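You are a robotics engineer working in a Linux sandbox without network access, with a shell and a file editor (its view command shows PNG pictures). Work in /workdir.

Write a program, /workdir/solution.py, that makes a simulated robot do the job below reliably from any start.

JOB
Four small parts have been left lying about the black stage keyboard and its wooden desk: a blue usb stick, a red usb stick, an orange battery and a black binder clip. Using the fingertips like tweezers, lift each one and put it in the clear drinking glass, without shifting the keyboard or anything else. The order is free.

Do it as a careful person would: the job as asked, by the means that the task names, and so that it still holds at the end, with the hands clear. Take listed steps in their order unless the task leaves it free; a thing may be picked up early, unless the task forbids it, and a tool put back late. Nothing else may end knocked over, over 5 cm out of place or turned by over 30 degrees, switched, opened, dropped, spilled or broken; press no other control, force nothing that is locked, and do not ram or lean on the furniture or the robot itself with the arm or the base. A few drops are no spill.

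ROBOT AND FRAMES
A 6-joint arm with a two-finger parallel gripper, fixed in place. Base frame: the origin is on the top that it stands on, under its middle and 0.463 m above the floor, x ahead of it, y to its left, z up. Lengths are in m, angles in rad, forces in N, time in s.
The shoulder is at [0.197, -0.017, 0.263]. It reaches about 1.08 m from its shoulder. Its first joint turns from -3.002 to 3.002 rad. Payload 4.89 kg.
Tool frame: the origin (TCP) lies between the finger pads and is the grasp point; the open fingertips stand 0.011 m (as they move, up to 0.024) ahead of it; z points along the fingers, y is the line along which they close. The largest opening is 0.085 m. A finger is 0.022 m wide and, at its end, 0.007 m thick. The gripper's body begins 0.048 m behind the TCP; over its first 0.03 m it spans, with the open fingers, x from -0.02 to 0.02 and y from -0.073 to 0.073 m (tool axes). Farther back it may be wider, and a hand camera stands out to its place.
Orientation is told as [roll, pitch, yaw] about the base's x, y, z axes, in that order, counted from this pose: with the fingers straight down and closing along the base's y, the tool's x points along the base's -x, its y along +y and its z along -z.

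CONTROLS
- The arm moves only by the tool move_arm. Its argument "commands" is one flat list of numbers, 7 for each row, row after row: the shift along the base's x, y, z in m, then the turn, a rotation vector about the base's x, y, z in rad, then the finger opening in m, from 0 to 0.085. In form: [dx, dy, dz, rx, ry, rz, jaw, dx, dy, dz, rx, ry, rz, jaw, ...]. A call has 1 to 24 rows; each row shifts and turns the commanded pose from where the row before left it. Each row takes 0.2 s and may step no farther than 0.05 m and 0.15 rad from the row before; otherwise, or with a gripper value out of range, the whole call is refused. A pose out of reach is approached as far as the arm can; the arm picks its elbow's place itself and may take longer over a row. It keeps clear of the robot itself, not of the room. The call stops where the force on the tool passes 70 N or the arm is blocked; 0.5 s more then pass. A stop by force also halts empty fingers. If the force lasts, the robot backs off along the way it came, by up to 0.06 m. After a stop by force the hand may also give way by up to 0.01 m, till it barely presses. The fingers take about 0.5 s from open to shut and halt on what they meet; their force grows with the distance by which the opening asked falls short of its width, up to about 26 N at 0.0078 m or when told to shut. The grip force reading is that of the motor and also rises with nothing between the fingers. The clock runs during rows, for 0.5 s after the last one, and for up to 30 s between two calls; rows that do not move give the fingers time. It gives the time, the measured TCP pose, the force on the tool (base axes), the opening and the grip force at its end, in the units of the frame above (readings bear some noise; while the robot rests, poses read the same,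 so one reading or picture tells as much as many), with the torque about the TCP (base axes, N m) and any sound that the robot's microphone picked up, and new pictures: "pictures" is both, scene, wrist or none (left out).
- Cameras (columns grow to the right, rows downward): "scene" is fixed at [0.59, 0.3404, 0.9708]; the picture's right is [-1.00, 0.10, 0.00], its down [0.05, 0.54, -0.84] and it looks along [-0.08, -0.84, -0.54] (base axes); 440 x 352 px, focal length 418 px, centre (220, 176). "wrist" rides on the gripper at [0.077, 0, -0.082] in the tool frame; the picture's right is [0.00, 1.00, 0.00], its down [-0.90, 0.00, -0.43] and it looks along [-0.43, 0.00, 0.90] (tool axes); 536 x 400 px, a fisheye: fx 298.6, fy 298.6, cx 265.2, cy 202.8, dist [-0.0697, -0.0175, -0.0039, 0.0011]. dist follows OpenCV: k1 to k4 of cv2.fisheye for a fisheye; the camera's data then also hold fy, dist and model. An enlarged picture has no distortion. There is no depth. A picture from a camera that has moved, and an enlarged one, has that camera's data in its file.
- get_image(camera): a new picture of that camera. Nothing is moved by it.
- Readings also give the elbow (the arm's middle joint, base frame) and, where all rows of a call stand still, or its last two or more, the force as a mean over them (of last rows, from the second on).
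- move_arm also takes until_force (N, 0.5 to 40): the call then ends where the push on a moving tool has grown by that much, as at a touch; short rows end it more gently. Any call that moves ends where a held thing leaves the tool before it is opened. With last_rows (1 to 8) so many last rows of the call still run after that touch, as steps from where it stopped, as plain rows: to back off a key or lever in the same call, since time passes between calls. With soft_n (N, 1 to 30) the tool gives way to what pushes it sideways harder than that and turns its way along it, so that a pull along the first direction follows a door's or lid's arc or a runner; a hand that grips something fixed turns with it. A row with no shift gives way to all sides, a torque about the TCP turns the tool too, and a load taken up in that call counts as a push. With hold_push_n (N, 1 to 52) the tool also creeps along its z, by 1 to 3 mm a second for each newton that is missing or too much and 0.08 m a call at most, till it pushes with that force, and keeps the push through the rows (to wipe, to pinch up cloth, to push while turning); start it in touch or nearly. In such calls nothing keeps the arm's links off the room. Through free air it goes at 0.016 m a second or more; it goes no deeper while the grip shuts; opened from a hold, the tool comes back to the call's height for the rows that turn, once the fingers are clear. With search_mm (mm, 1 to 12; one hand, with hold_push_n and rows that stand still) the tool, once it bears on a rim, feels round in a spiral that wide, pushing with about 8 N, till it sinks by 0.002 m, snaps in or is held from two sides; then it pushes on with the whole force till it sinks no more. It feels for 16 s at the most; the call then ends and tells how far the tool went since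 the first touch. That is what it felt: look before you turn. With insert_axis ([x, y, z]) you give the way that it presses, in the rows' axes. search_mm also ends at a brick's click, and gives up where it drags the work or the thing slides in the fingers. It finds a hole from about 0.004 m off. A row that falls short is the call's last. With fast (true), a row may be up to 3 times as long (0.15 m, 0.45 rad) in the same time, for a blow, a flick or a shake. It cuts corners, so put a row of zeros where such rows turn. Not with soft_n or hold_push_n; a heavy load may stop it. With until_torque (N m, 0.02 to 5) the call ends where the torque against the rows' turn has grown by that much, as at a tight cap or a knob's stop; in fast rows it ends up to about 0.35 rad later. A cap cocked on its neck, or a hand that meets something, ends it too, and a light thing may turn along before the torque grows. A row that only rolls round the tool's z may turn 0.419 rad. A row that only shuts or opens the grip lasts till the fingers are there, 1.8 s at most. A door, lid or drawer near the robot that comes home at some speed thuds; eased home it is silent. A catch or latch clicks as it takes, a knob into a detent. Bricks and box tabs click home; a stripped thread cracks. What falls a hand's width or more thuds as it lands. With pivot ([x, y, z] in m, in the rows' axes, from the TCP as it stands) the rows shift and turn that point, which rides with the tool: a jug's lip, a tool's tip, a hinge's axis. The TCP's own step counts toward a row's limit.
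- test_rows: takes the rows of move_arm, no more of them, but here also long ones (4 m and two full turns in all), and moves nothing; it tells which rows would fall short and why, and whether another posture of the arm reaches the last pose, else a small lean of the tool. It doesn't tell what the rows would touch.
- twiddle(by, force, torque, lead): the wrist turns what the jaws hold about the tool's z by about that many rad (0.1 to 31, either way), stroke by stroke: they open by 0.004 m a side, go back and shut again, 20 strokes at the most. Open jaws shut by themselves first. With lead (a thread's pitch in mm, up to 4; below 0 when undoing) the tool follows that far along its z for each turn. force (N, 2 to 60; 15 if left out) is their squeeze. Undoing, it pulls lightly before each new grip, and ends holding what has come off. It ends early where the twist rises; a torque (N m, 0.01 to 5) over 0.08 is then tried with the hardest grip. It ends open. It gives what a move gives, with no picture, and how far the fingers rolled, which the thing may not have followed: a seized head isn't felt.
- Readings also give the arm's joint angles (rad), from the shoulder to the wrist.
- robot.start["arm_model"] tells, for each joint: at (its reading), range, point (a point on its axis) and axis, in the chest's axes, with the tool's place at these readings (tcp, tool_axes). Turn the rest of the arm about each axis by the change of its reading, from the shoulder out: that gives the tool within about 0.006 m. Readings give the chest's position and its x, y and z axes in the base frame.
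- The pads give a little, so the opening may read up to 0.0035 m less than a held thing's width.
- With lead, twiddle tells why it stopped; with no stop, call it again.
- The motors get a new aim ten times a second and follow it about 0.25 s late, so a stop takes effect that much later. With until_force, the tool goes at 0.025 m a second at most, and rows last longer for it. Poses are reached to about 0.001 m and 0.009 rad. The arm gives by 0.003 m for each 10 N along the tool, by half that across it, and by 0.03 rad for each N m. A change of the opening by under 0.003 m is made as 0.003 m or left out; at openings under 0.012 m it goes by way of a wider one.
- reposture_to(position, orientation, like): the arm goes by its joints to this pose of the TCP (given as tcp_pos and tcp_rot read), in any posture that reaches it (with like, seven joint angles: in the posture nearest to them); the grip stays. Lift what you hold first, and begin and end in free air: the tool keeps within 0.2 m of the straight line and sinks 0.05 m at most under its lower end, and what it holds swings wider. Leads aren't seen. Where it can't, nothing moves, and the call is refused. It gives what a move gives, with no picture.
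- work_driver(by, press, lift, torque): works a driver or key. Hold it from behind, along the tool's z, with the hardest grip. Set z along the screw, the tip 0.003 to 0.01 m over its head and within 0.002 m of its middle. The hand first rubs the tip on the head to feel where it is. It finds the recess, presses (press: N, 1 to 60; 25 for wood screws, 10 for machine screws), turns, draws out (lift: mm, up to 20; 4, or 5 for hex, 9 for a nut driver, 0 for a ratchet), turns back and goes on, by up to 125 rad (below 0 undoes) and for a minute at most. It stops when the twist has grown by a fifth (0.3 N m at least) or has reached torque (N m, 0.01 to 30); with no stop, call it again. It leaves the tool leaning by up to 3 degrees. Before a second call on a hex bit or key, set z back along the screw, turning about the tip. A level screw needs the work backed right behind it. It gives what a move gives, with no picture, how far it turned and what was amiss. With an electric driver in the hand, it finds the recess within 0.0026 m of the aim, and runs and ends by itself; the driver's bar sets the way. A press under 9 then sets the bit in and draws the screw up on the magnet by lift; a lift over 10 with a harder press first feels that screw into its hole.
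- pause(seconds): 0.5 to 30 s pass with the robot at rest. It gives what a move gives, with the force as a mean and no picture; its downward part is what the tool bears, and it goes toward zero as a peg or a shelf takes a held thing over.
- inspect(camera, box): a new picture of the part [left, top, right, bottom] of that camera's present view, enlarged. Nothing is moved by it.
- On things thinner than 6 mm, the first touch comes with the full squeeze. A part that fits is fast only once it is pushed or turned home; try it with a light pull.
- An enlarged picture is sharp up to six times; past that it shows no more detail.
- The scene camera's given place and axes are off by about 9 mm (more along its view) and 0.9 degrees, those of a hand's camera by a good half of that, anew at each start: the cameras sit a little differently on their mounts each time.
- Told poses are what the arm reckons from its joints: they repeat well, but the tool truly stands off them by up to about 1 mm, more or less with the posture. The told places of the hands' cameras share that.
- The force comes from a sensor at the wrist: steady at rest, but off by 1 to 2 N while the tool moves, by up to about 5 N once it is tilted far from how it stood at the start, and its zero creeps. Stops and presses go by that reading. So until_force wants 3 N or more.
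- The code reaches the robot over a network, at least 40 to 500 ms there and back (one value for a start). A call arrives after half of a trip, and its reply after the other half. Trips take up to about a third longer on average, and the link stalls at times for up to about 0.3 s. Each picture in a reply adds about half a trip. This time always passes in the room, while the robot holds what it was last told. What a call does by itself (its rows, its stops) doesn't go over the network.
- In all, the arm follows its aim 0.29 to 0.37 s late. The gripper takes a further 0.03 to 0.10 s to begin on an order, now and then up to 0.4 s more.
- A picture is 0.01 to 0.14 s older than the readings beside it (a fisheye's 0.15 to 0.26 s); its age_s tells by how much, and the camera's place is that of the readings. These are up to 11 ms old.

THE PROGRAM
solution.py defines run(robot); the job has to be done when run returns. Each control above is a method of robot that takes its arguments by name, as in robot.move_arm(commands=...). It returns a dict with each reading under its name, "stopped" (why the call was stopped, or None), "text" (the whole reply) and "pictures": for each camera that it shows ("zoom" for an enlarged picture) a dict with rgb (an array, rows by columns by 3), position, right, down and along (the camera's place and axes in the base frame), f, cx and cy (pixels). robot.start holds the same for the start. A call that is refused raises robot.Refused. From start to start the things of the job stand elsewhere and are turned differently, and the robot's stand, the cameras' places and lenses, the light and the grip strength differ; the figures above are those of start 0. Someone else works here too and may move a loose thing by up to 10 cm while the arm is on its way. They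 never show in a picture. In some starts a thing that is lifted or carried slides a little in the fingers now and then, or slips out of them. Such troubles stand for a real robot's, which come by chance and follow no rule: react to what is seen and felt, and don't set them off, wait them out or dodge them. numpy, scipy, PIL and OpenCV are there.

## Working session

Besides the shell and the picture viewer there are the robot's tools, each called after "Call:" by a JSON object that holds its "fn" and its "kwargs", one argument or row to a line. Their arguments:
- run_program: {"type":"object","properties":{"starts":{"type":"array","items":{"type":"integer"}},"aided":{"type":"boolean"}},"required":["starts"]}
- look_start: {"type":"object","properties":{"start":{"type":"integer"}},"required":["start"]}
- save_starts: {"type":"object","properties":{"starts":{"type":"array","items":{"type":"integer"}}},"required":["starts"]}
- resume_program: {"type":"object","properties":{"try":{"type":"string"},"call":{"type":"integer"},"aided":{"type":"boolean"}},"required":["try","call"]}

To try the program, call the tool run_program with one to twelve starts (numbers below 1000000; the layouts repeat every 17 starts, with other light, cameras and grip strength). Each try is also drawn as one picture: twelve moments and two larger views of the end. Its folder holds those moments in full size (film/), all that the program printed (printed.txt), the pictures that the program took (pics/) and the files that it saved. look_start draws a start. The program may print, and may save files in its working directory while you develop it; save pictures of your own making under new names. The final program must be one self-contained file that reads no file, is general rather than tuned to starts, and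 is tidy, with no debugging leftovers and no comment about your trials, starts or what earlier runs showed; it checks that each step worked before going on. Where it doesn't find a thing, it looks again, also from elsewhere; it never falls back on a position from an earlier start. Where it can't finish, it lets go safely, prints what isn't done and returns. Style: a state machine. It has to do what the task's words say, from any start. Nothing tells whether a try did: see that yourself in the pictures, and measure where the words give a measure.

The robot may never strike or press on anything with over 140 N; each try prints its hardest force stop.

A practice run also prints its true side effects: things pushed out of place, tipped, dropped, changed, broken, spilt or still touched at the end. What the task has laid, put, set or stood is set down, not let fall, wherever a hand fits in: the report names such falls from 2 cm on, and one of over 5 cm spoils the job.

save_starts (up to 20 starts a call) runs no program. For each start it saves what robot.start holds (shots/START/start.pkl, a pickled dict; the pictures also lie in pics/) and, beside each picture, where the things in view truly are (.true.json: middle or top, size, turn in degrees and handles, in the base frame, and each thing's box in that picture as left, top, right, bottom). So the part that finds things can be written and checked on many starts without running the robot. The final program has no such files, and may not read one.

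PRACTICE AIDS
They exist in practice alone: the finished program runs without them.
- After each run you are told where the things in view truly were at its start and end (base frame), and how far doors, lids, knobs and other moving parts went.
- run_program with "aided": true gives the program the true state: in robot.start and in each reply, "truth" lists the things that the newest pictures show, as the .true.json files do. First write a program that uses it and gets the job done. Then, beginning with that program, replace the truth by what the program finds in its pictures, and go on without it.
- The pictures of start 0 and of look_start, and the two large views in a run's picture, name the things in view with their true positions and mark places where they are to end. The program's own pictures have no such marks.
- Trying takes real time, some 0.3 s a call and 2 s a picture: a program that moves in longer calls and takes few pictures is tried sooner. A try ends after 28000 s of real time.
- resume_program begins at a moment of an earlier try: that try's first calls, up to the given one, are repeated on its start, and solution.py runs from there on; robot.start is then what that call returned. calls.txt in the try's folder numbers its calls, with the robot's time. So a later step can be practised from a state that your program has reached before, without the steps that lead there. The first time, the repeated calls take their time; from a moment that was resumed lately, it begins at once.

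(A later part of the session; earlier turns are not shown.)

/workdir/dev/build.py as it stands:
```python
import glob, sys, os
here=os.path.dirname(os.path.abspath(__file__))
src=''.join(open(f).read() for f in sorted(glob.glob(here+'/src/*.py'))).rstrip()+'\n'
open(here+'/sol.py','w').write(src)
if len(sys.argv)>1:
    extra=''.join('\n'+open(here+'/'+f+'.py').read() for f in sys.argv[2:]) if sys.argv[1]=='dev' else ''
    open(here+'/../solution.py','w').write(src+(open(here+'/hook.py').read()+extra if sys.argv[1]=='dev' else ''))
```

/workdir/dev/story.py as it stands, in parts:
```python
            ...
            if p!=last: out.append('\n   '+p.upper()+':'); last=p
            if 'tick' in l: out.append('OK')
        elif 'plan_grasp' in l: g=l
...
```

```bash
cd /workdir/dev; sed -i "s/if 'tick' in l: out.append('OK')/if '== tick_off' in l: out.append('OK')/" story.py; python story.py 018; cp -r src src_018; python build.py dev
```

```text
018_start24 
   BIN: P(0.34,-0.59,0.33 l0.0) <has been moved c53> s1 s1 P(0.41,-0.56,0.33 l0.3) drop s1 s6 <isnt where it was thought to c103> s3 s2 <isnt where it was thought to c126> 
   BAT: P(0.44,-0.72,0.33 l0.1) drop s1 s1 P(0.43,-0.64,0.33 l0.0) drop s1 s1 P(0.42,-0.58,0.33 l0.1) drop s1 s1 P(0.41,-0.57,0.33 l0.1 w14/28) OK 
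   BLU: P(0.67,-0.34,0.44 l0.1) drop s1 s1 P(0.66,-0.35,0.44 l0.1) drop s1 s1 <isnt where it was thought to c268> <isnt where it was thought to c274> 
   RED: P(0.79,-0.27,0.42 l0.1) drop s1 s1 P(0.70,-0.31,0.42 l0.0) <click c310> <fingers didnt close on  as t c314> P(0.70,-0.31,0.42 l0.0) <click c327> <fingers didnt close on  as t c332> P(0.70,-0.31,0.43 l0.4) <click c345> <click c349> <fingers didnt close on  as t c350> s1 
   BIN: <isnt where it was thought to c361> s3 <isnt where it was thought to c378> s2 <isnt where it was thought to c392> s1 s2 <isnt where it was thought to c408> s1 
   BLU: <cant be measured c429> s1 s1 <cant be measured c453> s1 s1 P(0.51,-0.48,0.33 l0.3 w18/41) <has been moved c481> s1 s1 P(0.52,-0.48,0.33 l0.3 w18/53) <has been moved c499> 
   RED: <cant be measured c518> s1 s1 P(0.71,-0.31,0.43 l0.5 w18/41) <click c538> <fingers didnt close on  as t c538> P(0.71,-0.31,0.42 l0.1 w18/32) <click c551> <click c555> <fingers didnt close on  as t c556> P(0.70,-0.31,0.43 l0.4) <click c569> <click, click c573> <fingers didnt close on  as t c574> s7 
   BIN: s1 
   BLU: s1 P(0.52,-0.48,0.33 l0.2 w18/53) <fingers didnt close on  as t c628> <cant be measured c648> s1 s1 <cant be measured c672> s1 s1 <cant be measured c696> 
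   RED: P(0.67,-0.29,0.42 l0.3) drop s1 s1 P(0.69,-0.39,0.44 l0.3 w18/53) <fingers didnt close on  as t c738> P(0.65,-0.39,0.45 l0.4 w18/41) drop s1 s1 P(0.54,-0.47,0.33 l0.1) OK s1 
   BLU: s1 <cant be measured c815> s1 s1 <cant be measured c839> s1 s1 <cant be measured c863> s1 s1 <cant be measured c887>
018_start26 
   BIN: P(0.28,-0.53,0.33 l0.0) drop s1 s5 <isnt where it was thought to c87> s5 s2 <isnt where it was thought to c121> <isnt where it was thought to c127> 
   BAT: P(0.44,-0.65,0.33 l0.0) drop s1 s1 P(0.44,-0.58,0.33 l0.1) drop s1 OK 
   BLU: P(0.67,-0.27,0.44 l0.1) drop s1 s1 <no room for hand at c198> s1 s1 <no room for hand at c223> s1 s1 <no room for hand at c235> 
   RED: P(0.79,-0.20,0.42 l0.0) <SLIP c249> s1 s1 P(0.80,-0.20,0.42 l0.0) drop s1 s1 P(0.66,-0.28,0.45 l0.2) drop s1 s1 P(0.50,-0.47,0.33 l0.1 w18/32) drop s1 
   BIN: <isnt where it was thought to c328> s7 s5 <isnt where it was thought to c372> <isnt where it was thought to c379> s5 s1 
   BLU: s1 <cant be measured c420> s1 s1 <no room for hand at c433> s1 s1 P(0.59,-0.41,0.34 l0.4 w08/41) drop s1 s1 P(0.49,-0.39,0.33 l0.0) drop s1 
   RED: OK s1 
   BLU: OK
018_start28 
   BIN: P(0.32,-0.54,0.33 l0.0) drop s1 s1 P(0.35,-0.53,0.33 l0.0) OK 
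   BAT: P(0.44,-0.65,0.33 l0.0) drop s1 s1 P(0.45,-0.57,0.33 l0.0 w14/28) drop s1 s1 P(0.46,-0.54,0.33 l0.1 w14/28) drop s1 s1 P(0.44,-0.50,0.33 l0.1) OK 
   BLU: P(0.67,-0.27,0.44 l0.1) drop s1 OK 
   RED: P(0.79,-0.20,0.43 l0.0) drop s1 s1 P(0.55,-0.38,0.33 l0.1) drop s1 OK
018_start31 
   BIN: P(0.31,-0.55,0.33 l0.0) drop s1 s1 P(0.36,-0.51,0.33 l0.0) OK 
   BAT: P(0.44,-0.65,0.33 l0.0) drop s1 s1 P(0.43,-0.51,0.33 l0.3) drop s1 s1 P(0.42,-0.48,0.33 l0.6 w14/28) drop s1 s1 P(0.42,-0.48,0.33 l0.6 w14/28) OK 
   BLU: P(0.68,-0.27,0.44 l0.3) drop s1 s1 P(0.67,-0.31,0.44 l0.3 w54/68) setdown P(0.35,-0.54,0.33 l0.1) drop s1 s1 P(0.37,-0.51,0.33 l0.0) drop s1 s1 P(0.42,-0.48,0.33 l0.1 w18/32) OK 
   RED: P(0.79,-0.20,0.42 l0.0) drop s1 s1 P(0.76,-0.23,0.43 l0.1) drop s1 s16 s16 s16
018_start32 
   BIN: P(0.28,-0.53,0.33 l0.0) drop s1 s1 P(0.41,-0.54,0.33 l0.0 w32/46) OK 
   BAT: P(0.44,-0.65,0.33 l0.0) drop s1 s1 P(0.44,-0.46,0.33 l0.2) drop s1 s1 P(0.46,-0.57,0.33 l0.1 w14/28) drop s1 s1 P(0.44,-0.45,0.33 l0.1) <SLIP c172> 
   BLU: P(0.67,-0.27,0.44 l0.1) drop s1 s15 s6 <no room for hand at c257> s9 s15 
   RED: P(0.79,-0.20,0.42 l0.0) drop s1 s1 <no room for hand at c367> s1 s1 <no room for hand at c381> s1 s1 <no room for hand at c394> s1 
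   BAT: s1 <isnt where it was thought to c406> s1 <no room for hand at c409> s4 <isnt where it was thought to c427> s2 <isnt where it was thought to c439> s1 
   RED: s1 P(0.58,-0.38,0.33 l0.3 w18/53) <has been moved c456> s1 s1 <no room for hand at c470> s1 s1 P(0.57,-0.41,0.33 l0.7 w18/32) <something is in way of hand c499> <no room for hand at c507> 
   BAT: <isnt where it was thought to c513> s3 <isnt where it was thought to c528> <isnt where it was thought to c534> s1 <isnt where it was thought to c543> s1 
   RED: s1 <no room for hand at c556> s1 s1 <no room for hand at c569> s1 s1 <no room for hand at c584> s1 s1 <no room for hand at c596> s1 
   BAT: <isnt where it was thought to c605> <isnt where it was thought to c611> s1 <isnt where it was thought to c620> s1 <isnt where it was thought to c629> s1 
   RED: s1 <isnt where it was thought to c641> s1 <no room for hand at c644> s1 <no room for hand at c648> s1 <no room for hand at c658>
018_start33 
   BIN: P(0.35,-0.51,0.33 l0.0) drop s1 s1 P(0.40,-0.50,0.33 l0.0 w32/46) <has been moved c78> s1 s1 P(0.47,-0.53,0.33 l0.0) OK 
   BAT: P(0.44,-0.65,0.33 l0.0) drop s1 s1 P(0.43,-0.48,0.33 l0.3 w14/28) drop s1 s1 <isnt where it was thought to c161> <isnt where it was thought to c168> 
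   BLU: P(0.67,-0.27,0.44 l0.3) <no room for hand at glass c182> <no room for hand at glass c182> setdown P(0.36,-0.51,0.33 l0.0) <no room for hand at glass c205> <no room for hand at glass c205> setdown 
   RED: P(0.79,-0.19,0.42 l0.0) drop s1 s16 s16 s16 s2 
   BAT: <isnt where it was thought to c406> <isnt where it was thought to c412> s1 <isnt where it was thought to c421> <isnt where it was thought to c427> 
   BLU: P(0.35,-0.51,0.33 l0.0) drop s1 s1 P(0.44,-0.47,0.33 l0.4 w18/41) drop s1 OK s1 
   BAT: <isnt where it was thought to c479> s1 <isnt where it was thought to c488> s3 <isnt where it was thought to c504> <isnt where it was thought to c510> s6 <isnt where it was thought to c535> s1 s2 <isnt where it was thought to c551> <isnt where it was thought to c557> s1 <isnt where it was thought to c566>
```

Call:
{"fn": "run_program", "kwargs": {
  "starts": [35,36,37,38,39,40,41,42,43,44,45,46]
}}

```text
start 35: the program ran to its end; ended at 348 s after 141 calls; force stops 0; side effects: none; picture: runs/019_start35/film.png
truly, at the start (base frame, m): usb stick middle [0.673, -0.275, 0.419], turned 135.0 degrees; drinking glass middle [0.455, -0.429, 0.345], turned -51.0 degrees; usb stick middle [0.79, -0.194, 0.401], turned 131.0 degrees; rechargeable battery middle [0.438, -0.651, 0.309], turned 135.0 degrees; binder clip middle [0.327, -0.491, 0.31], turned -22.0 degrees
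truly, at the end (base frame, m): usb stick middle [0.467, -0.425, 0.327], turned 81.0 degrees; drinking glass middle [0.455, -0.429, 0.345], turned -51.0 degrees; usb stick middle [0.467, -0.434, 0.331], turned 85.0 degrees; rechargeable battery middle [0.455, -0.411, 0.323], turned -179.0 degrees; binder clip middle [0.458, -0.421, 0.318], turned -23.0 degrees; white master button middle [0.592, -0.473, 0.552], slid to -0.0 (shut 0.0, open 0.002); channel seven treble knob middle [0.617, -0.496, 0.559], turned to 135.0 degrees (shut 0.0, open 270.0); channel seven bass knob middle [0.638, -0.477, 0.552], turned to 195.0 degrees (shut 0.0, open 270.0); controller play button middle [0.665, -0.407, 0.526], slid to -0.0 (shut 0.0, open 0.002); keyboard power switch middle [0.605, -0.293, 0.424], turned to 11.0 degrees (shut -11.0, open 11.0); channel seven pan knob middle [0.658, -0.458, 0.544], turned to 135.0 degrees (shut 0.0, open 270.0); channel six treble knob middle [0.636, -0.516, 0.559], turned to 165.0 degrees (shut 0.0, open 270.0); channel six bass knob middle [0.656, -0.497, 0.552], turned to 225.0 degrees (shut 0.0, open 270.0); controller stop button middle [0.68, -0.393, 0.52], slid to -0.0 (shut 0.0, open 0.002); channel seven fader middle [0.676, -0.442, 0.536], slid to 0.06 (shut 0.0, open 0.06); channel six pan knob middle [0.677, -0.478, 0.544], turned to 135.0 degrees (shut 0.0, open 270.0)
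truly, parts that move: white master button slides from 0 (shut) to 2 (open) mm: -0 at the start, -0 to -0 on the way, -0 at the end; channel seven treble knob turns from 0 (shut) to 270 (open) degrees: 135 at the start, 135 to 135 on the way, 135 at the end; channel seven bass knob turns from 0 (shut) to 270 (open) degrees: 195 at the start, 195 to 195 on the way, 195 at the end; channel six treble knob turns from 0 (shut) to 270 (open) degrees: 165 at the start, 165 to 165 on the way, 165 at the end; channel seven pan knob turns from 0 (shut) to 270 (open) degrees: 135 at the start, 135 to 135 on the way, 135 at the end; channel six bass knob turns from 0 (shut) to 270 (open) degrees: 225 at the start, 225 to 225 on the way, 225 at the end; channel five treble knob turns from 0 (shut) to 270 (open) degrees: 195 at the start, 195 to 195 on the way, 195 at the end; controller play button slides from 0 (shut) to 2 (open) mm: -0 at the start, -0 to -0 on the way, -0 at the end
binder clip: in the glass
battery: in the glass
blue USB stick: in the glass
red USB stick: in the glass

start 36: the program ran to its end; ended at 290 s after 143 calls; force stops 0; side effects: none; picture: runs/019_start36/film.png
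truly, at the start (base frame, m): usb stick middle [0.673, -0.275, 0.419], turned 135.0 degrees; drinking glass middle [0.528, -0.385, 0.345], turned 15.0 degrees; usb stick middle [0.79, -0.194, 0.401], turned 131.0 degrees; rechargeable battery middle [0.438, -0.651, 0.309], turned 135.0 degrees; binder clip middle [0.349, -0.469, 0.31], turned 137.0 degrees; white master button middle [0.592, -0.473, 0.552], slid to -0.0 (shut 0.0, open 0.002); keyboard power switch middle [0.605, -0.293, 0.424], turned to 11.0 degrees (shut -11.0, open 11.0); channel seven treble knob middle [0.617, -0.496, 0.559], turned to 135.0 degrees (shut 0.0, open 270.0); channel seven bass knob middle [0.638, -0.477, 0.552], turned to 195.0 degrees (shut 0.0, open 270.0); controller play button middle [0.665, -0.407, 0.526], slid to -0.0 (shut 0.0, open 0.002); channel seven pan knob middle [0.658, -0.458, 0.544], turned to 135.0 degrees (shut 0.0, open 270.0); controller stop button middle [0.68, -0.393, 0.52], slid to -0.0 (shut 0.0, open 0.002); channel six treble knob middle [0.636, -0.516, 0.559], turned to 165.0 degrees (shut 0.0, open 270.0); channel seven fader middle [0.676, -0.442, 0.536], slid to 0.06 (shut 0.0, open 0.06); controller record button middle [0.694, -0.379, 0.515], slid to -0.0 (shut 0.0, open 0.002)
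truly, at the end (base frame, m): usb stick middle [0.53, -0.377, 0.322], turned 171.0 degrees; drinking glass middle [0.529, -0.385, 0.345], turned 15.0 degrees; usb stick middle [0.538, -0.384, 0.333], turned -178.0 degrees; rechargeable battery middle [0.512, -0.383, 0.323], turned -99.0 degrees; binder clip middle [0.526, -0.391, 0.318], turned 79.0 degrees; white master button middle [0.592, -0.473, 0.552], slid to -0.0 (shut 0.0, open 0.002); keyboard power switch middle [0.605, -0.293, 0.424], turned to 11.0 degrees (shut -11.0, open 11.0); controller play button middle [0.665, -0.407, 0.526], slid to -0.0 (shut 0.0, open 0.002); channel seven treble knob middle [0.617, -0.496, 0.559], turned to 135.0 degrees (shut 0.0, open 270.0); channel seven bass knob middle [0.638, -0.477, 0.552], turned to 195.0 degrees (shut 0.0, open 270.0); controller stop button middle [0.68, -0.393, 0.52], slid to -0.0 (shut 0.0, open 0.002); channel seven pan knob middle [0.658, -0.458, 0.544], turned to 135.0 degrees (shut 0.0, open 270.0); channel seven fader middle [0.676, -0.442, 0.536], slid to 0.06 (shut 0.0, open 0.06); controller record button middle [0.694, -0.379, 0.515], slid to -0.0 (shut 0.0, open 0.002); channel six treble knob middle [0.636, -0.516, 0.559], turned to 165.0 degrees (shut 0.0, open 270.0); channel six bass knob middle [0.656, -0.497, 0.552], turned to 225.0 degrees (shut 0.0, open 270.0)
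truly, parts that move: white master button slides from 0 (shut) to 2 (open) mm: -0 at the start, -0 to -0 on the way, -0 at the end; keyboard power switch turns from -11 (shut) to 11 (open) degrees: 11 at the start, 11 to 11 on the way, 11 at the end; channel seven treble knob turns from 0 (shut) to 270 (open) degrees: 135 at the start, 135 to 135 on the way, 135 at the end; channel seven bass knob turns from 0 (shut) to 270 (open) degrees: 195 at the start, 195 to 195 on the way, 195 at the end; controller play button slides from 0 (shut) to 2 (open) mm: -0 at the start, -0 to -0 on the way, -0 at the end; channel seven pan knob turns from 0 (shut) to 270 (open) degrees: 135 at the start, 135 to 135 on the way, 135 at the end; controller stop button slides from 0 (shut) to 2 (open) mm: -0 at the start, -0 to -0 on the way, -0 at the end; channel six treble knob turns from 0 (shut) to 270 (open) degrees: 165 at the start, 165 to 165 on the way, 165 at the end
binder clip: in the glass
battery: in the glass
blue USB stick: in the glass
red USB stick: in the glass

start 37: the program ran to its end; ended at 263 s after 145 calls; force stops 0; side effects: none; picture: runs/019_start37/film.png
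truly, at the start (base frame, m): usb stick middle [0.637, -0.31, 0.419], turned 135.0 degrees; drinking glass middle [0.419, -0.426, 0.345], turned -141.0 degrees; usb stick middle [0.754, -0.229, 0.401], turned 131.0 degrees; rechargeable battery middle [0.403, -0.686, 0.309], turned 135.0 degrees; binder clip middle [0.287, -0.569, 0.31], turned -152.0 degrees
truly, at the end (base frame, m): usb stick middle [0.435, -0.425, 0.328], turned 143.0 degrees; drinking glass middle [0.419, -0.426, 0.345], turned -141.0 degrees; usb stick middle [0.427, -0.412, 0.334], turned 141.0 degrees; rechargeable battery middle [0.426, -0.432, 0.324], turned 150.0 degrees; binder clip middle [0.418, -0.431, 0.318], turned -154.0 degrees; white master button middle [0.557, -0.509, 0.552], slid to -0.0 (shut 0.0, open 0.002); channel seven treble knob middle [0.582, -0.531, 0.559], turned to 135.0 degrees (shut 0.0, open 270.0); channel seven bass knob middle [0.602, -0.512, 0.552], turned to 195.0 degrees (shut 0.0, open 270.0); keyboard power switch middle [0.57, -0.328, 0.424], turned to 11.0 degrees (shut -11.0, open 11.0); controller play button middle [0.629, -0.442, 0.526], slid to -0.0 (shut 0.0, open 0.002); channel seven pan knob middle [0.623, -0.493, 0.544], turned to 135.0 degrees (shut 0.0, open 270.0); controller stop button middle [0.644, -0.428, 0.52], slid to -0.0 (shut 0.0, open 0.002); channel six treble knob middle [0.6, -0.551, 0.559], turned to 165.0 degrees (shut 0.0, open 270.0); channel seven fader middle [0.64, -0.477, 0.536], slid to 0.06 (shut 0.0, open 0.06); channel six bass knob middle [0.621, -0.532, 0.552], turned to 225.0 degrees (shut 0.0, open 270.0); controller record button middle [0.659, -0.414, 0.515], slid to -0.0 (shut 0.0, open 0.002)
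truly, parts that move: white master button slides from 0 (shut) to 2 (open) mm: -0 at the start, -0 to -0 on the way, -0 at the end; channel seven treble knob turns from 0 (shut) to 270 (open) degrees: 135 at the start, 135 to 135 on the way, 135 at the end; channel seven bass knob turns from 0 (shut) to 270 (open) degrees: 195 at the start, 195 to 195 on the way, 195 at the end; channel six treble knob turns from 0 (shut) to 270 (open) degrees: 165 at the start, 165 to 165 on the way, 165 at the end; channel seven pan knob turns from 0 (shut) to 270 (open) degrees: 135 at the start, 135 to 135 on the way, 135 at the end; channel six bass knob turns from 0 (shut) to 270 (open) degrees: 225 at the start, 225 to 225 on the way, 225 at the end; controller play button slides from 0 (shut) to 2 (open) mm: -0 at the start, -0 to -0 on the way, -0 at the end; channel seven fader slides from 0 (shut) to 60 (open) mm: 60 at the start, 60 to 60 on the way, 60 at the end
binder clip: in the glass
battery: in the glass
blue USB stick: in the glass
red USB stick: in the glass

start 38: the program ran to its end; ended at 613 s after 324 calls; force stops 0; side effects: none; picture: runs/019_start38/film.png
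truly, at the start (base frame, m): usb stick middle [0.673, -0.275, 0.419], turned 135.0 degrees; drinking glass middle [0.504, -0.347, 0.345], turned 132.0 degrees; usb stick middle [0.79, -0.194, 0.401], turned 131.0 degrees; rechargeable battery middle [0.438, -0.651, 0.309], turned 135.0 degrees; binder clip middle [0.353, -0.489, 0.31], turned 135.0 degrees; keyboard power switch middle [0.605, -0.293, 0.424], turned to 11.0 degrees (shut -11.0, open 11.0); highest c key middle [0.727, -0.194, 0.384], turned to -0.0 degrees (shut 0.0, open 2.0); very high a sharp key middle [0.731, -0.235, 0.396], turned to -0.0 degrees (shut 0.0, open 3.0); very high b key middle [0.748, -0.202, 0.384], turned to -0.0 degrees (shut 0.0, open 2.0); very high g sharp key middle [0.75, -0.253, 0.396], turned to -0.0 degrees (shut 0.0, open 3.0); very high a key middle [0.766, -0.22, 0.384], turned to -0.0 degrees (shut 0.0, open 2.0); controller stop button middle [0.68, -0.393, 0.52], slid to -0.0 (shut 0.0, open 0.002); controller play button middle [0.665, -0.407, 0.526], slid to -0.0 (shut 0.0, open 0.002); very high f sharp key middle [0.769, -0.272, 0.396], turned to -0.0 degrees (shut 0.0, open 3.0); very high g key middle [0.784, -0.238, 0.384], turned to -0.0 degrees (shut 0.0, open 2.0); very high f key middle [0.801, -0.255, 0.384], turned to -0.0 degrees (shut 0.0, open 2.0)
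truly, at the end (base frame, m): usb stick middle [0.487, -0.337, 0.332], turned 151.0 degrees; drinking glass middle [0.504, -0.347, 0.345], turned 132.0 degrees; usb stick middle [0.519, -0.329, 0.331], turned 133.0 degrees; rechargeable battery middle [0.495, -0.346, 0.324], turned 176.0 degrees; binder clip middle [0.501, -0.35, 0.318], turned 137.0 degrees; white master button middle [0.592, -0.473, 0.552], slid to -0.0 (shut 0.0, open 0.002); keyboard power switch middle [0.605, -0.293, 0.424], turned to 11.0 degrees (shut -11.0, open 11.0); controller play button middle [0.665, -0.407, 0.526], slid to -0.0 (shut 0.0, open 0.002); channel seven treble knob middle [0.617, -0.496, 0.559], turned to 135.0 degrees (shut 0.0, open 270.0); channel seven bass knob middle [0.638, -0.477, 0.552], turned to 195.0 degrees (shut 0.0, open 270.0); controller stop button middle [0.68, -0.393, 0.52], slid to -0.0 (shut 0.0, open 0.002); channel seven pan knob middle [0.658, -0.458, 0.544], turned to 135.0 degrees (shut 0.0, open 270.0); controller record button middle [0.694, -0.379, 0.515], slid to -0.0 (shut 0.0, open 0.002); channel seven fader middle [0.676, -0.442, 0.536], slid to 0.06 (shut 0.0, open 0.06); channel six treble knob middle [0.636, -0.516, 0.559], turned to 165.0 degrees (shut 0.0, open 270.0); channel six pan knob middle [0.677, -0.478, 0.544], turned to 135.0 degrees (shut 0.0, open 270.0)
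truly, parts that move: keyboard power switch turns from -11 (shut) to 11 (open) degrees: 11 at the start, 11 to 11 on the way, 11 at the end; highest c key turns from 0 (shut) to 2 (open) degrees: -0 at the start, -0 to -0 on the way, -0 at the end; very high a sharp key turns from 0 (shut) to 3 (open) degrees: -0 at the start, -0 to -0 on the way, -0 at the end; very high b key turns from 0 (shut) to 2 (open) degrees: -0 at the start, -0 to -0 on the way, -0 at the end; very high g sharp key turns from 0 (shut) to 3 (open) degrees: -0 at the start, -0 to -0 on the way, -0 at the end; very high a key turns from 0 (shut) to 2 (open) degrees: -0 at the start, -0 to -0 on the way, -0 at the end; controller stop button slides from 0 (shut) to 2 (open) mm: -0 at the start, -0 to -0 on the way, -0 at the end; controller play button slides from 0 (shut) to 2 (open) mm: -0 at the start, -0 to -0 on the way, -0 at the end
aim: no room for the hand at the red USB stick
aim: the red USB stick isn't where it was thought to be
aim: no room for the hand at the red USB stick
aim: no room for the hand at the red USB stick
aim: no room for the hand at the red USB stick
aim: no room for the hand at the red USB stick
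binder clip: in the glass
battery: in the glass
blue USB stick: in the glass
red USB stick: UNSURE, let go over the glass but not seen since

start 39: the program ran to its end; ended at 300 s after 143 calls; force stops 0; side effects: none; picture: runs/019_start39/film.png
truly, at the start (base frame, m): usb stick middle [0.673, -0.346, 0.419], turned 135.0 degrees; drinking glass middle [0.489, -0.473, 0.345], turned -143.0 degrees; usb stick middle [0.79, -0.264, 0.401], turned 131.0 degrees; rechargeable battery middle [0.438, -0.721, 0.309], turned 135.0 degrees; binder clip middle [0.322, -0.62, 0.31], turned 103.0 degrees
truly, at the end (base frame, m): usb stick middle [0.486, -0.454, 0.322], turned 94.0 degrees; drinking glass middle [0.489, -0.473, 0.345], turned -143.0 degrees; usb stick middle [0.489, -0.468, 0.331], turned 104.0 degrees; rechargeable battery middle [0.483, -0.486, 0.325], turned 175.0 degrees; binder clip middle [0.485, -0.472, 0.318], turned 84.0 degrees; white master button middle [0.592, -0.544, 0.552], slid to -0.0 (shut 0.0, open 0.002); keyboard power switch middle [0.605, -0.363, 0.424], turned to 11.0 degrees (shut -11.0, open 11.0); channel seven treble knob middle [0.617, -0.566, 0.559], turned to 135.0 degrees (shut 0.0, open 270.0); channel seven bass knob middle [0.638, -0.547, 0.552], turned to 195.0 degrees (shut 0.0, open 270.0); channel seven pan knob middle [0.658, -0.528, 0.544], turned to 135.0 degrees (shut 0.0, open 270.0); channel seven fader middle [0.676, -0.512, 0.536], slid to 0.06 (shut 0.0, open 0.06); channel six treble knob middle [0.636, -0.587, 0.559], turned to 165.0 degrees (shut 0.0, open 270.0); channel six bass knob middle [0.656, -0.568, 0.552], turned to 225.0 degrees (shut 0.0, open 270.0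); channel five treble knob middle [0.654, -0.607, 0.559], turned to 195.0 degrees (shut 0.0, open 270.0); channel four treble knob middle [0.673, -0.627, 0.559], turned to 225.0 degrees (shut 0.0, open 270.0); fader controller middle [0.722, -0.56, 0.519], turned 133.0 degrees
truly, parts that move: highest c key turns from 0 (shut) to 2 (open) degrees: -0 at the start, -0 to -0 on the way, -0 at the end; very high a sharp key turns from 0 (shut) to 3 (open) degrees: -0 at the start, -0 to -0 on the way, -0 at the end; very high b key turns from 0 (shut) to 2 (open) degrees: -0 at the start, -0 to -0 on the way, -0 at the end; white master button slides from 0 (shut) to 2 (open) mm: -0 at the start, -0 to -0 on the way, -0 at the end; very high g sharp key turns from 0 (shut) to 3 (open) degrees: -0 at the start, -0 to -0 on the way, -0 at the end; channel seven fader slides from 0 (shut) to 60 (open) mm: 60 at the start, 60 to 60 on the way, 60 at the end; very high a key turns from 0 (shut) to 2 (open) degrees: -0 at the start, -0 to -0 on the way, -0 at the end; channel seven pan knob turns from 0 (shut) to 270 (open) degrees: 135 at the start, 135 to 135 on the way, 135 at the end
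binder clip: in the glass
battery: in the glass
blue USB stick: in the glass
red USB stick: in the glass

start 40: the program ran to its end; ended at 323 s after 146 calls; force stops 0; side effects: none; picture: runs/019_start40/film.png
truly, at the start (base frame, m): usb stick middle [0.673, -0.275, 0.419], turned 135.0 degrees; drinking glass middle [0.514, -0.405, 0.345], turned -27.0 degrees; usb stick middle [0.79, -0.194, 0.401], turned 131.0 degrees; rechargeable battery middle [0.438, -0.651, 0.309], turned 135.0 degrees; binder clip middle [0.353, -0.514, 0.31], turned 134.0 degrees; white master button middle [0.592, -0.473, 0.552], slid to -0.0 (shut 0.0, open 0.002); keyboard power switch middle [0.605, -0.293, 0.424], turned to 11.0 degrees (shut -11.0, open 11.0); channel seven treble knob middle [0.617, -0.496, 0.559], turned to 135.0 degrees (shut 0.0, open 270.0); channel seven bass knob middle [0.638, -0.477, 0.552], turned to 195.0 degrees (shut 0.0, open 270.0); controller play button middle [0.665, -0.407, 0.526], slid to -0.0 (shut 0.0, open 0.002); channel seven pan knob middle [0.658, -0.458, 0.544], turned to 135.0 degrees (shut 0.0, open 270.0); controller stop button middle [0.68, -0.393, 0.52], slid to -0.0 (shut 0.0, open 0.002); channel six treble knob middle [0.636, -0.516, 0.559], turned to 165.0 degrees (shut 0.0, open 270.0); channel seven fader middle [0.676, -0.442, 0.536], slid to 0.06 (shut 0.0, open 0.06)
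truly, at the end (base frame, m): usb stick middle [0.521, -0.401, 0.332], turned 78.0 degrees; drinking glass middle [0.514, -0.405, 0.345], turned -27.0 degrees; usb stick middle [0.506, -0.391, 0.328], turned 172.0 degrees; rechargeable battery middle [0.502, -0.418, 0.321], turned -42.0 degrees; binder clip middle [0.51, -0.403, 0.318], turned 102.0 degrees; white master button middle [0.592, -0.473, 0.552], slid to -0.0 (shut 0.0, open 0.002); channel seven treble knob middle [0.617, -0.496, 0.559], turned to 135.0 degrees (shut 0.0, open 270.0); keyboard power switch middle [0.605, -0.293, 0.424], turned to 11.0 degrees (shut -11.0, open 11.0); channel seven bass knob middle [0.638, -0.477, 0.552], turned to 195.0 degrees (shut 0.0, open 270.0); controller play button middle [0.665, -0.407, 0.526], slid to -0.0 (shut 0.0, open 0.002); channel seven pan knob middle [0.658, -0.458, 0.544], turned to 135.0 degrees (shut 0.0, open 270.0); controller stop button middle [0.68, -0.393, 0.52], slid to -0.0 (shut 0.0, open 0.002); channel seven fader middle [0.676, -0.442, 0.536], slid to 0.06 (shut 0.0, open 0.06); channel six treble knob middle [0.636, -0.516, 0.559], turned to 165.0 degrees (shut 0.0, open 270.0); controller record button middle [0.694, -0.379, 0.515], slid to -0.0 (shut 0.0, open 0.002); channel six bass knob middle [0.656, -0.497, 0.552], turned to 225.0 degrees (shut 0.0, open 270.0)
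truly, parts that move: white master button slides from 0 (shut) to 2 (open) mm: -0 at the start, -0 to -0 on the way, -0 at the end; keyboard power switch turns from -11 (shut) to 11 (open) degrees: 11 at the start, 11 to 11 on the way, 11 at the end; channel seven treble knob turns from 0 (shut) to 270 (open) degrees: 135 at the start, 135 to 135 on the way, 135 at the end; channel seven bass knob turns from 0 (shut) to 270 (open) degrees: 195 at the start, 195 to 195 on the way, 195 at the end; controller play button slides from 0 (shut) to 2 (open) mm: -0 at the start, -0 to -0 on the way, -0 at the end; channel seven pan knob turns from 0 (shut) to 270 (open) degrees: 135 at the start, 135 to 135 on the way, 135 at the end; controller stop button slides from 0 (shut) to 2 (open) mm: -0 at the start, -0 to -0 on the way, -0 at the end; channel six treble knob turns from 0 (shut) to 270 (open) degrees: 165 at the start, 165 to 165 on the way, 165 at the end
binder clip: in the glass
battery: in the glass
blue USB stick: in the glass
red USB stick: in the glass

start 41: the program ran to its end; ended at 307 s after 173 calls; force stops 0; side effects: none; picture: runs/019_start41/film.png
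truly, at the start (base frame, m): usb stick middle [0.673, -0.346, 0.419], turned 135.0 degrees; drinking glass middle [0.454, -0.468, 0.345], turned -98.0 degrees; usb stick middle [0.79, -0.264, 0.401], turned 131.0 degrees; rechargeable battery middle [0.438, -0.721, 0.309], turned 135.0 degrees; binder clip middle [0.329, -0.582, 0.31], turned 55.0 degrees
truly, at the end (base frame, m): usb stick middle [0.439, -0.483, 0.326], turned 163.0 degrees; drinking glass middle [0.454, -0.468, 0.345], turned -98.0 degrees; usb stick middle [0.447, -0.457, 0.332], turned 10.0 degrees; rechargeable battery middle [0.459, -0.452, 0.317], turned 163.0 degrees; binder clip middle [0.449, -0.472, 0.318], turned 54.0 degrees; keyboard power switch middle [0.605, -0.363, 0.424], turned to 11.0 degrees (shut -11.0, open 11.0); channel seven treble knob middle [0.617, -0.566, 0.559], turned to 135.0 degrees (shut 0.0, open 270.0); channel seven bass knob middle [0.638, -0.547, 0.552], turned to 195.0 degrees (shut 0.0, open 270.0); channel seven pan knob middle [0.658, -0.528, 0.544], turned to 135.0 degrees (shut 0.0, open 270.0); channel six treble knob middle [0.636, -0.587, 0.559], turned to 165.0 degrees (shut 0.0, open 270.0); channel seven fader middle [0.676, -0.512, 0.536], slid to 0.06 (shut 0.0, open 0.06); channel six bass knob middle [0.656, -0.568, 0.552], turned to 225.0 degrees (shut 0.0, open 270.0); channel six pan knob middle [0.677, -0.549, 0.544], turned to 135.0 degrees (shut 0.0, open 270.0); channel six fader middle [0.694, -0.532, 0.536], slid to 0.06 (shut 0.0, open 0.06); channel five treble knob middle [0.654, -0.607, 0.559], turned to 195.0 degrees (shut 0.0, open 270.0); channel five bass knob middle [0.675, -0.588, 0.552], turned to 135.0 degrees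 (shut 0.0, open 270.0)
truly, parts that move: channel seven treble knob turns from 0 (shut) to 270 (open) degrees: 135 at the start, 135 to 135 on the way, 135 at the end; channel seven bass knob turns from 0 (shut) to 270 (open) degrees: 195 at the start, 195 to 195 on the way, 195 at the end; channel six treble knob turns from 0 (shut) to 270 (open) degrees: 165 at the start, 165 to 165 on the way, 165 at the end; channel seven pan knob turns from 0 (shut) to 270 (open) degrees: 135 at the start, 135 to 135 on the way, 135 at the end; channel six bass knob turns from 0 (shut) to 270 (open) degrees: 225 at the start, 225 to 225 on the way, 225 at the end; channel seven fader slides from 0 (shut) to 60 (open) mm: 60 at the start, 60 to 60 on the way, 60 at the end; channel five treble knob turns from 0 (shut) to 270 (open) degrees: 195 at the start, 195 to 195 on the way, 195 at the end; channel six pan knob turns from 0 (shut) to 270 (open) degrees: 135 at the start, 135 to 135 on the way, 135 at the end
carry: the blue USB stick slipped out of the fingers
binder clip: in the glass
battery: in the glass
blue USB stick: in the glass
red USB stick: in the glass

start 42: the program ran to its end; ended at 311 s after 144 calls; force stops 0; side effects: none; picture: runs/019_start42/film.png
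truly, at the start (base frame, m): usb stick middle [0.673, -0.275, 0.419], turned 135.0 degrees; drinking glass middle [0.432, -0.487, 0.345], turned -4.0 degrees; usb stick middle [0.79, -0.194, 0.401], turned 131.0 degrees; rechargeable battery middle [0.438, -0.651, 0.309], turned 135.0 degrees; binder clip middle [0.342, -0.572, 0.31], turned -56.0 degrees
truly, at the end (base frame, m): usb stick middle [0.437, -0.485, 0.332], turned 136.0 degrees; drinking glass middle [0.432, -0.487, 0.345], turned -4.0 degrees; usb stick middle [0.437, -0.484, 0.341], turned 132.0 degrees; rechargeable battery middle [0.441, -0.474, 0.323], turned 150.0 degrees; binder clip middle [0.436, -0.484, 0.318], turned -56.0 degrees; white master button middle [0.592, -0.473, 0.552], slid to -0.0 (shut 0.0, open 0.002); channel seven treble knob middle [0.617, -0.496, 0.559], turned to 135.0 degrees (shut 0.0, open 270.0); channel seven bass knob middle [0.638, -0.477, 0.552], turned to 195.0 degrees (shut 0.0, open 270.0); channel six treble knob middle [0.636, -0.516, 0.559], turned to 165.0 degrees (shut 0.0, open 270.0); channel seven pan knob middle [0.658, -0.458, 0.544], turned to 135.0 degrees (shut 0.0, open 270.0); controller play button middle [0.665, -0.407, 0.526], slid to -0.0 (shut 0.0, open 0.002); channel six bass knob middle [0.656, -0.497, 0.552], turned to 225.0 degrees (shut 0.0, open 270.0); keyboard power switch middle [0.605, -0.293, 0.424], turned to 11.0 degrees (shut -11.0, open 11.0); channel seven fader middle [0.676, -0.442, 0.536], slid to 0.06 (shut 0.0, open 0.06); channel five treble knob middle [0.654, -0.536, 0.559], turned to 195.0 degrees (shut 0.0, open 270.0); controller stop button middle [0.68, -0.393, 0.52], slid to -0.0 (shut 0.0, open 0.002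)
truly, parts that move: white master button slides from 0 (shut) to 2 (open) mm: -0 at the start, -0 to -0 on the way, -0 at the end; channel seven treble knob turns from 0 (shut) to 270 (open) degrees: 135 at the start, 135 to 135 on the way, 135 at the end; channel seven bass knob turns from 0 (shut) to 270 (open) degrees: 195 at the start, 195 to 195 on the way, 195 at the end; channel six treble knob turns from 0 (shut) to 270 (open) degrees: 165 at the start, 165 to 165 on the way, 165 at the end; channel seven pan knob turns from 0 (shut) to 270 (open) degrees: 135 at the start, 135 to 135 on the way, 135 at the end; channel six bass knob turns from 0 (shut) to 270 (open) degrees: 225 at the start, 225 to 225 on the way, 225 at the end; channel five treble knob turns from 0 (shut) to 270 (open) degrees: 195 at the start, 195 to 195 on the way, 195 at the end; controller play button slides from 0 (shut) to 2 (open) mm: -0 at the start, -0 to -0 on the way, -0 at the end
binder clip: in the glass
battery: in the glass
blue USB stick: in the glass
red USB stick: in the glass

start 43: the program ran to its end; ended at 400 s after 186 calls; force stops 0; side effects: none; picture: runs/019_start43/film.png
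truly, at the start (base frame, m): usb stick middle [0.673, -0.275, 0.419], turned 135.0 degrees; drinking glass middle [0.402, -0.503, 0.345], turned 166.0 degrees; usb stick middle [0.79, -0.194, 0.401], turned 131.0 degrees; rechargeable battery middle [0.438, -0.651, 0.309], turned 135.0 degrees; binder clip middle [0.28, -0.532, 0.31], turned 134.0 degrees; keyboard power switch middle [0.605, -0.293, 0.424], turned to 11.0 degrees (shut -11.0, open 11.0); channel seven treble knob middle [0.617, -0.496, 0.559], turned to 135.0 degrees (shut 0.0, open 270.0)
truly, at the end (base frame, m): usb stick middle [0.408, -0.499, 0.331], turned 135.0 degrees; drinking glass middle [0.402, -0.503, 0.345], turned 166.0 degrees; usb stick middle [0.4, -0.497, 0.339], turned 167.0 degrees; rechargeable battery middle [0.385, -0.504, 0.32], turned 95.0 degrees; binder clip middle [0.405, -0.51, 0.318], turned 139.0 degrees; channel seven treble knob middle [0.617, -0.496, 0.559], turned to 135.0 degrees (shut 0.0, open 270.0); channel seven bass knob middle [0.638, -0.477, 0.552], turned to 195.0 degrees (shut 0.0, open 270.0); channel six treble knob middle [0.636, -0.516, 0.559], turned to 165.0 degrees (shut 0.0, open 270.0); channel seven pan knob middle [0.658, -0.458, 0.544], turned to 135.0 degrees (shut 0.0, open 270.0); channel six bass knob middle [0.656, -0.497, 0.552], turned to 225.0 degrees (shut 0.0, open 270.0); controller play button middle [0.665, -0.407, 0.526], slid to -0.0 (shut 0.0, open 0.002); channel five treble knob middle [0.654, -0.536, 0.559], turned to 195.0 degrees (shut 0.0, open 270.0); keyboard power switch middle [0.605, -0.293, 0.424], turned to 11.0 degrees (shut -11.0, open 11.0); channel seven fader middle [0.676, -0.442, 0.536], slid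 to 0.06 (shut 0.0, open 0.06); channel six pan knob middle [0.677, -0.478, 0.544], turned to 135.0 degrees (shut 0.0, open 270.0); controller stop button middle [0.68, -0.393, 0.52], slid to -0.0 (shut 0.0, open 0.002)
truly, parts that move: keyboard power switch turns from -11 (shut) to 11 (open) degrees: 11 at the start, 11 to 11 on the way, 11 at the end; channel seven treble knob turns from 0 (shut) to 270 (open) degrees: 135 at the start, 135 to 135 on the way, 135 at the end; channel seven bass knob turns from 0 (shut) to 270 (open) degrees: 195 at the start, 195 to 195 on the way, 195 at the end; channel six treble knob turns from 0 (shut) to 270 (open) degrees: 165 at the start, 165 to 165 on the way, 165 at the end; channel seven pan knob turns from 0 (shut) to 270 (open) degrees: 135 at the start, 135 to 135 on the way, 135 at the end; channel six bass knob turns from 0 (shut) to 270 (open) degrees: 225 at the start, 225 to 225 on the way, 225 at the end; channel five treble knob turns from 0 (shut) to 270 (open) degrees: 195 at the start, 195 to 195 on the way, 195 at the end; controller play button slides from 0 (shut) to 2 (open) mm: -0 at the start, -0 to -0 on the way, -0 at the end
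carry: the red USB stick slipped out of the fingers
pinch: the red USB stick slipped out of the fingers
binder clip: in the glass
battery: in the glass
blue USB stick: in the glass
red USB stick: in the glass

start 44: the program ran to its end; ended at 284 s after 140 calls; force stops 0; side effects: none; picture: runs/019_start44/film.png
truly, at the start (base frame, m): usb stick middle [0.673, -0.346, 0.419], turned 135.0 degrees; drinking glass middle [0.436, -0.482, 0.345], turned 113.0 degrees; usb stick middle [0.79, -0.264, 0.401], turned 131.0 degrees; rechargeable battery middle [0.438, -0.721, 0.309], turned 135.0 degrees; binder clip middle [0.312, -0.644, 0.31], turned -130.0 degrees
truly, at the end (base frame, m): usb stick middle [0.452, -0.476, 0.329], turned 131.0 degrees; drinking glass middle [0.437, -0.481, 0.345], turned 112.0 degrees; usb stick middle [0.448, -0.466, 0.336], turned 142.0 degrees; rechargeable battery middle [0.442, -0.488, 0.326], turned 132.0 degrees; binder clip middle [0.438, -0.483, 0.318], turned -128.0 degrees; keyboard power switch middle [0.605, -0.363, 0.424], turned to 11.0 degrees (shut -11.0, open 11.0); channel seven treble knob middle [0.617, -0.566, 0.559], turned to 135.0 degrees (shut 0.0, open 270.0); channel seven bass knob middle [0.638, -0.547, 0.552], turned to 195.0 degrees (shut 0.0, open 270.0); channel seven pan knob middle [0.658, -0.528, 0.544], turned to 135.0 degrees (shut 0.0, open 270.0); channel six treble knob middle [0.636, -0.587, 0.559], turned to 165.0 degrees (shut 0.0, open 270.0); channel seven fader middle [0.676, -0.512, 0.536], slid to 0.06 (shut 0.0, open 0.06); channel six bass knob middle [0.656, -0.568, 0.552], turned to 225.0 degrees (shut 0.0, open 270.0); channel six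 pan knob middle [0.677, -0.549, 0.544], turned to 135.0 degrees (shut 0.0, open 270.0); channel five treble knob middle [0.654, -0.607, 0.559], turned to 195.0 degrees (shut 0.0, open 270.0); channel six fader middle [0.694, -0.532, 0.536], slid to 0.06 (shut 0.0, open 0.06); channel five bass knob middle [0.675, -0.588, 0.552], turned to 135.0 degrees (shut 0.0, open 270.0)
truly, parts that move: channel seven treble knob turns from 0 (shut) to 270 (open) degrees: 135 at the start, 135 to 135 on the way, 135 at the end; channel seven bass knob turns from 0 (shut) to 270 (open) degrees: 195 at the start, 195 to 195 on the way, 195 at the end; channel six treble knob turns from 0 (shut) to 270 (open) degrees: 165 at the start, 165 to 165 on the way, 165 at the end; keyboard power switch turns from -11 (shut) to 11 (open) degrees: 11 at the start, 11 to 11 on the way, 11 at the end; channel seven pan knob turns from 0 (shut) to 270 (open) degrees: 135 at the start, 135 to 135 on the way, 135 at the end; channel six bass knob turns from 0 (shut) to 270 (open) degrees: 225 at the start, 225 to 225 on the way, 225 at the end; channel seven fader slides from 0 (shut) to 60 (open) mm: 60 at the start, 60 to 60 on the way, 60 at the end; channel five treble knob turns from 0 (shut) to 270 (open) degrees: 195 at the start, 195 to 195 on the way, 195 at the end
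binder clip: in the glass
battery: in the glass
blue USB stick: in the glass
red USB stick: in the glass

start 45: the program ran to its end; ended at 287 s after 149 calls; force stops 0; side effects: none; picture: runs/019_start45/film.png
truly, at the start (base frame, m): usb stick middle [0.673, -0.275, 0.419], turned 135.0 degrees; drinking glass middle [0.42, -0.427, 0.345], turned -88.0 degrees; usb stick middle [0.79, -0.194, 0.401], turned 131.0 degrees; rechargeable battery middle [0.438, -0.651, 0.309], turned 135.0 degrees; binder clip middle [0.33, -0.537, 0.31], turned -51.0 degrees
truly, at the end (base frame, m): usb stick middle [0.428, -0.423, 0.333], turned 131.0 degrees; drinking glass middle [0.42, -0.427, 0.345], turned -88.0 degrees; usb stick middle [0.417, -0.428, 0.338], turned 127.0 degrees; rechargeable battery middle [0.431, -0.42, 0.323], turned 137.0 degrees; binder clip middle [0.421, -0.424, 0.318], turned -61.0 degrees; channel seven treble knob middle [0.617, -0.496, 0.559], turned to 135.0 degrees (shut 0.0, open 270.0); channel seven bass knob middle [0.638, -0.477, 0.552], turned to 195.0 degrees (shut 0.0, open 270.0); channel six treble knob middle [0.636, -0.516, 0.559], turned to 165.0 degrees (shut 0.0, open 270.0); channel seven pan knob middle [0.658, -0.458, 0.544], turned to 135.0 degrees (shut 0.0, open 270.0); keyboard power switch middle [0.605, -0.293, 0.424], turned to 11.0 degrees (shut -11.0, open 11.0); channel six bass knob middle [0.656, -0.497, 0.552], turned to 225.0 degrees (shut 0.0, open 270.0); channel seven fader middle [0.676, -0.442, 0.536], slid to 0.06 (shut 0.0, open 0.06); channel six pan knob middle [0.677, -0.478, 0.544], turned to 135.0 degrees (shut 0.0, open 270.0); channel five treble knob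 middle [0.654, -0.536, 0.559], turned to 195.0 degrees (shut 0.0, open 270.0); channel five bass knob middle [0.675, -0.517, 0.552], turned to 135.0 degrees (shut 0.0, open 270.0); channel five pan knob middle [0.695, -0.498, 0.544], turned to 135.0 degrees (shut 0.0, open 270.0)
truly, parts that move: channel seven treble knob turns from 0 (shut) to 270 (open) degrees: 135 at the start, 135 to 135 on the way, 135 at the end; channel seven bass knob turns from 0 (shut) to 270 (open) degrees: 195 at the start, 195 to 195 on the way, 195 at the end; channel six treble knob turns from 0 (shut) to 270 (open) degrees: 165 at the start, 165 to 165 on the way, 165 at the end; channel seven pan knob turns from 0 (shut) to 270 (open) degrees: 135 at the start, 135 to 135 on the way, 135 at the end; channel six bass knob turns from 0 (shut) to 270 (open) degrees: 225 at the start, 225 to 225 on the way, 225 at the end; channel five treble knob turns from 0 (shut) to 270 (open) degrees: 195 at the start, 195 to 195 on the way, 195 at the end; channel seven fader slides from 0 (shut) to 60 (open) mm: 60 at the start, 60 to 60 on the way, 60 at the end; channel six pan knob turns from 0 (shut) to 270 (open) degrees: 135 at the start, 135 to 135 on the way, 135 at the end
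binder clip: in the glass
battery: in the glass
blue USB stick: in the glass
red USB stick: in the glass

start 46: the program ran to its end; ended at 842 s after 425 calls; force stops 0; side effects: none; picture: runs/019_start46/film.png
truly, at the start (base frame, m): usb stick middle [0.673, -0.275, 0.419], turned 135.0 degrees; drinking glass middle [0.448, -0.434, 0.345], turned 63.0 degrees; usb stick middle [0.79, -0.194, 0.401], turned 131.0 degrees; rechargeable battery middle [0.438, -0.651, 0.309], turned 135.0 degrees; binder clip middle [0.337, -0.508, 0.31], turned -68.0 degrees; keyboard power switch middle [0.605, -0.293, 0.424], turned to 11.0 degrees (shut -11.0, open 11.0); highest c key middle [0.727, -0.194, 0.384], turned to -0.0 degrees (shut 0.0, open 2.0); very high b key middle [0.748, -0.202, 0.384], turned to -0.0 degrees (shut 0.0, open 2.0); very high a sharp key middle [0.731, -0.235, 0.396], turned to -0.0 degrees (shut 0.0, open 3.0)
truly, at the end (base frame, m): usb stick middle [0.455, -0.434, 0.332], turned 119.0 degrees; drinking glass middle [0.448, -0.434, 0.345], turned 63.0 degrees; usb stick middle [0.626, -0.437, 0.306], turned 7.0 degrees; rechargeable battery middle [0.462, -0.423, 0.323], turned 127.0 degrees; binder clip middle [0.454, -0.434, 0.318], turned -68.0 degrees; channel seven treble knob middle [0.619, -0.495, 0.559], turned to 135.0 degrees (shut 0.0, open 270.0); channel seven bass knob middle [0.64, -0.476, 0.551], turned to 195.0 degrees (shut 0.0, open 270.0); channel six treble knob middle [0.638, -0.515, 0.559], turned to 165.0 degrees (shut 0.0, open 270.0); keyboard power switch middle [0.605, -0.293, 0.424], turned to 11.0 degrees (shut -11.0, open 11.0); channel seven pan knob middle [0.661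, -0.457, 0.544], turned to 135.0 degrees (shut 0.0, open 270.0); channel seven fader middle [0.678, -0.441, 0.536], slid to 0.0599 (shut 0.0, open 0.06); channel five treble knob middle [0.656, -0.535, 0.559], turned to 195.0 degrees (shut 0.0, open 270.0); channel four treble knob middle [0.675, -0.556, 0.559], turned to 225.0 degrees (shut 0.0, open 270.0); fader controller middle [0.724, -0.489, 0.519], turned 132.0 degrees; channel three treble knob middle [0.693, -0.576, 0.559], turned to 135.0 degrees (shut 0.0, open 270.0); fader controller stand middle [0.665, -0.56, 0.421], turned 135.0 degrees
truly, parts that move: keyboard power switch turns from -11 (shut) to 11 (open) degrees: 11 at the start, 11 to 11 on the way, 11 at the end; highest c key turns from 0 (shut) to 2 (open) degrees: -0 at the start, -0 to -0 on the way, -0 at the end; very high b key turns from 0 (shut) to 2 (open) degrees: -0 at the start, -0 to -0 on the way, -0 at the end; very high a sharp key turns from 0 (shut) to 3 (open) degrees: -0 at the start, -0 to -0 on the way, -0 at the end; channel seven treble knob turns from 0 (shut) to 270 (open) degrees: 135 at the start, 135 to 135 on the way, 135 at the end; channel six treble knob turns from 0 (shut) to 270 (open) degrees: 165 at the start, 165 to 165 on the way, 165 at the end; channel seven bass knob turns from 0 (shut) to 270 (open) degrees: 195 at the start, 195 to 195 on the way, 195 at the end; channel five treble knob turns from 0 (shut) to 270 (open) degrees: 195 at the start, 195 to 195 on the way, 195 at the end
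carry: the red USB stick slipped out of the fingers
pinch: the fingers didn't close on the red USB stick as they should
pinch: something is in the way of the fingers
pinch: something is in the way of the fingers
pinch: something is in the way of the fingers
pinch: the fingers didn't close on the red USB stick as they should
pinch: the fingers didn't close on the red USB stick as they should
pinch: the fingers didn't close on the red USB stick as they should
pinch: the fingers didn't close on the red USB stick as they should
pinch: the fingers didn't close on the red USB stick as they should
pinch: something is in the way of the fingers
pinch: the fingers didn't close on the red USB stick as they should
pinch: something is in the way of the fingers
pinch: the fingers didn't close on the red USB stick as they should
pinch: something is in the way of the fingers
pinch: something is in the way of the fingers
binder clip: in the glass
battery: in the glass
blue USB stick: in the glass
red USB stick: NOT DONE
```

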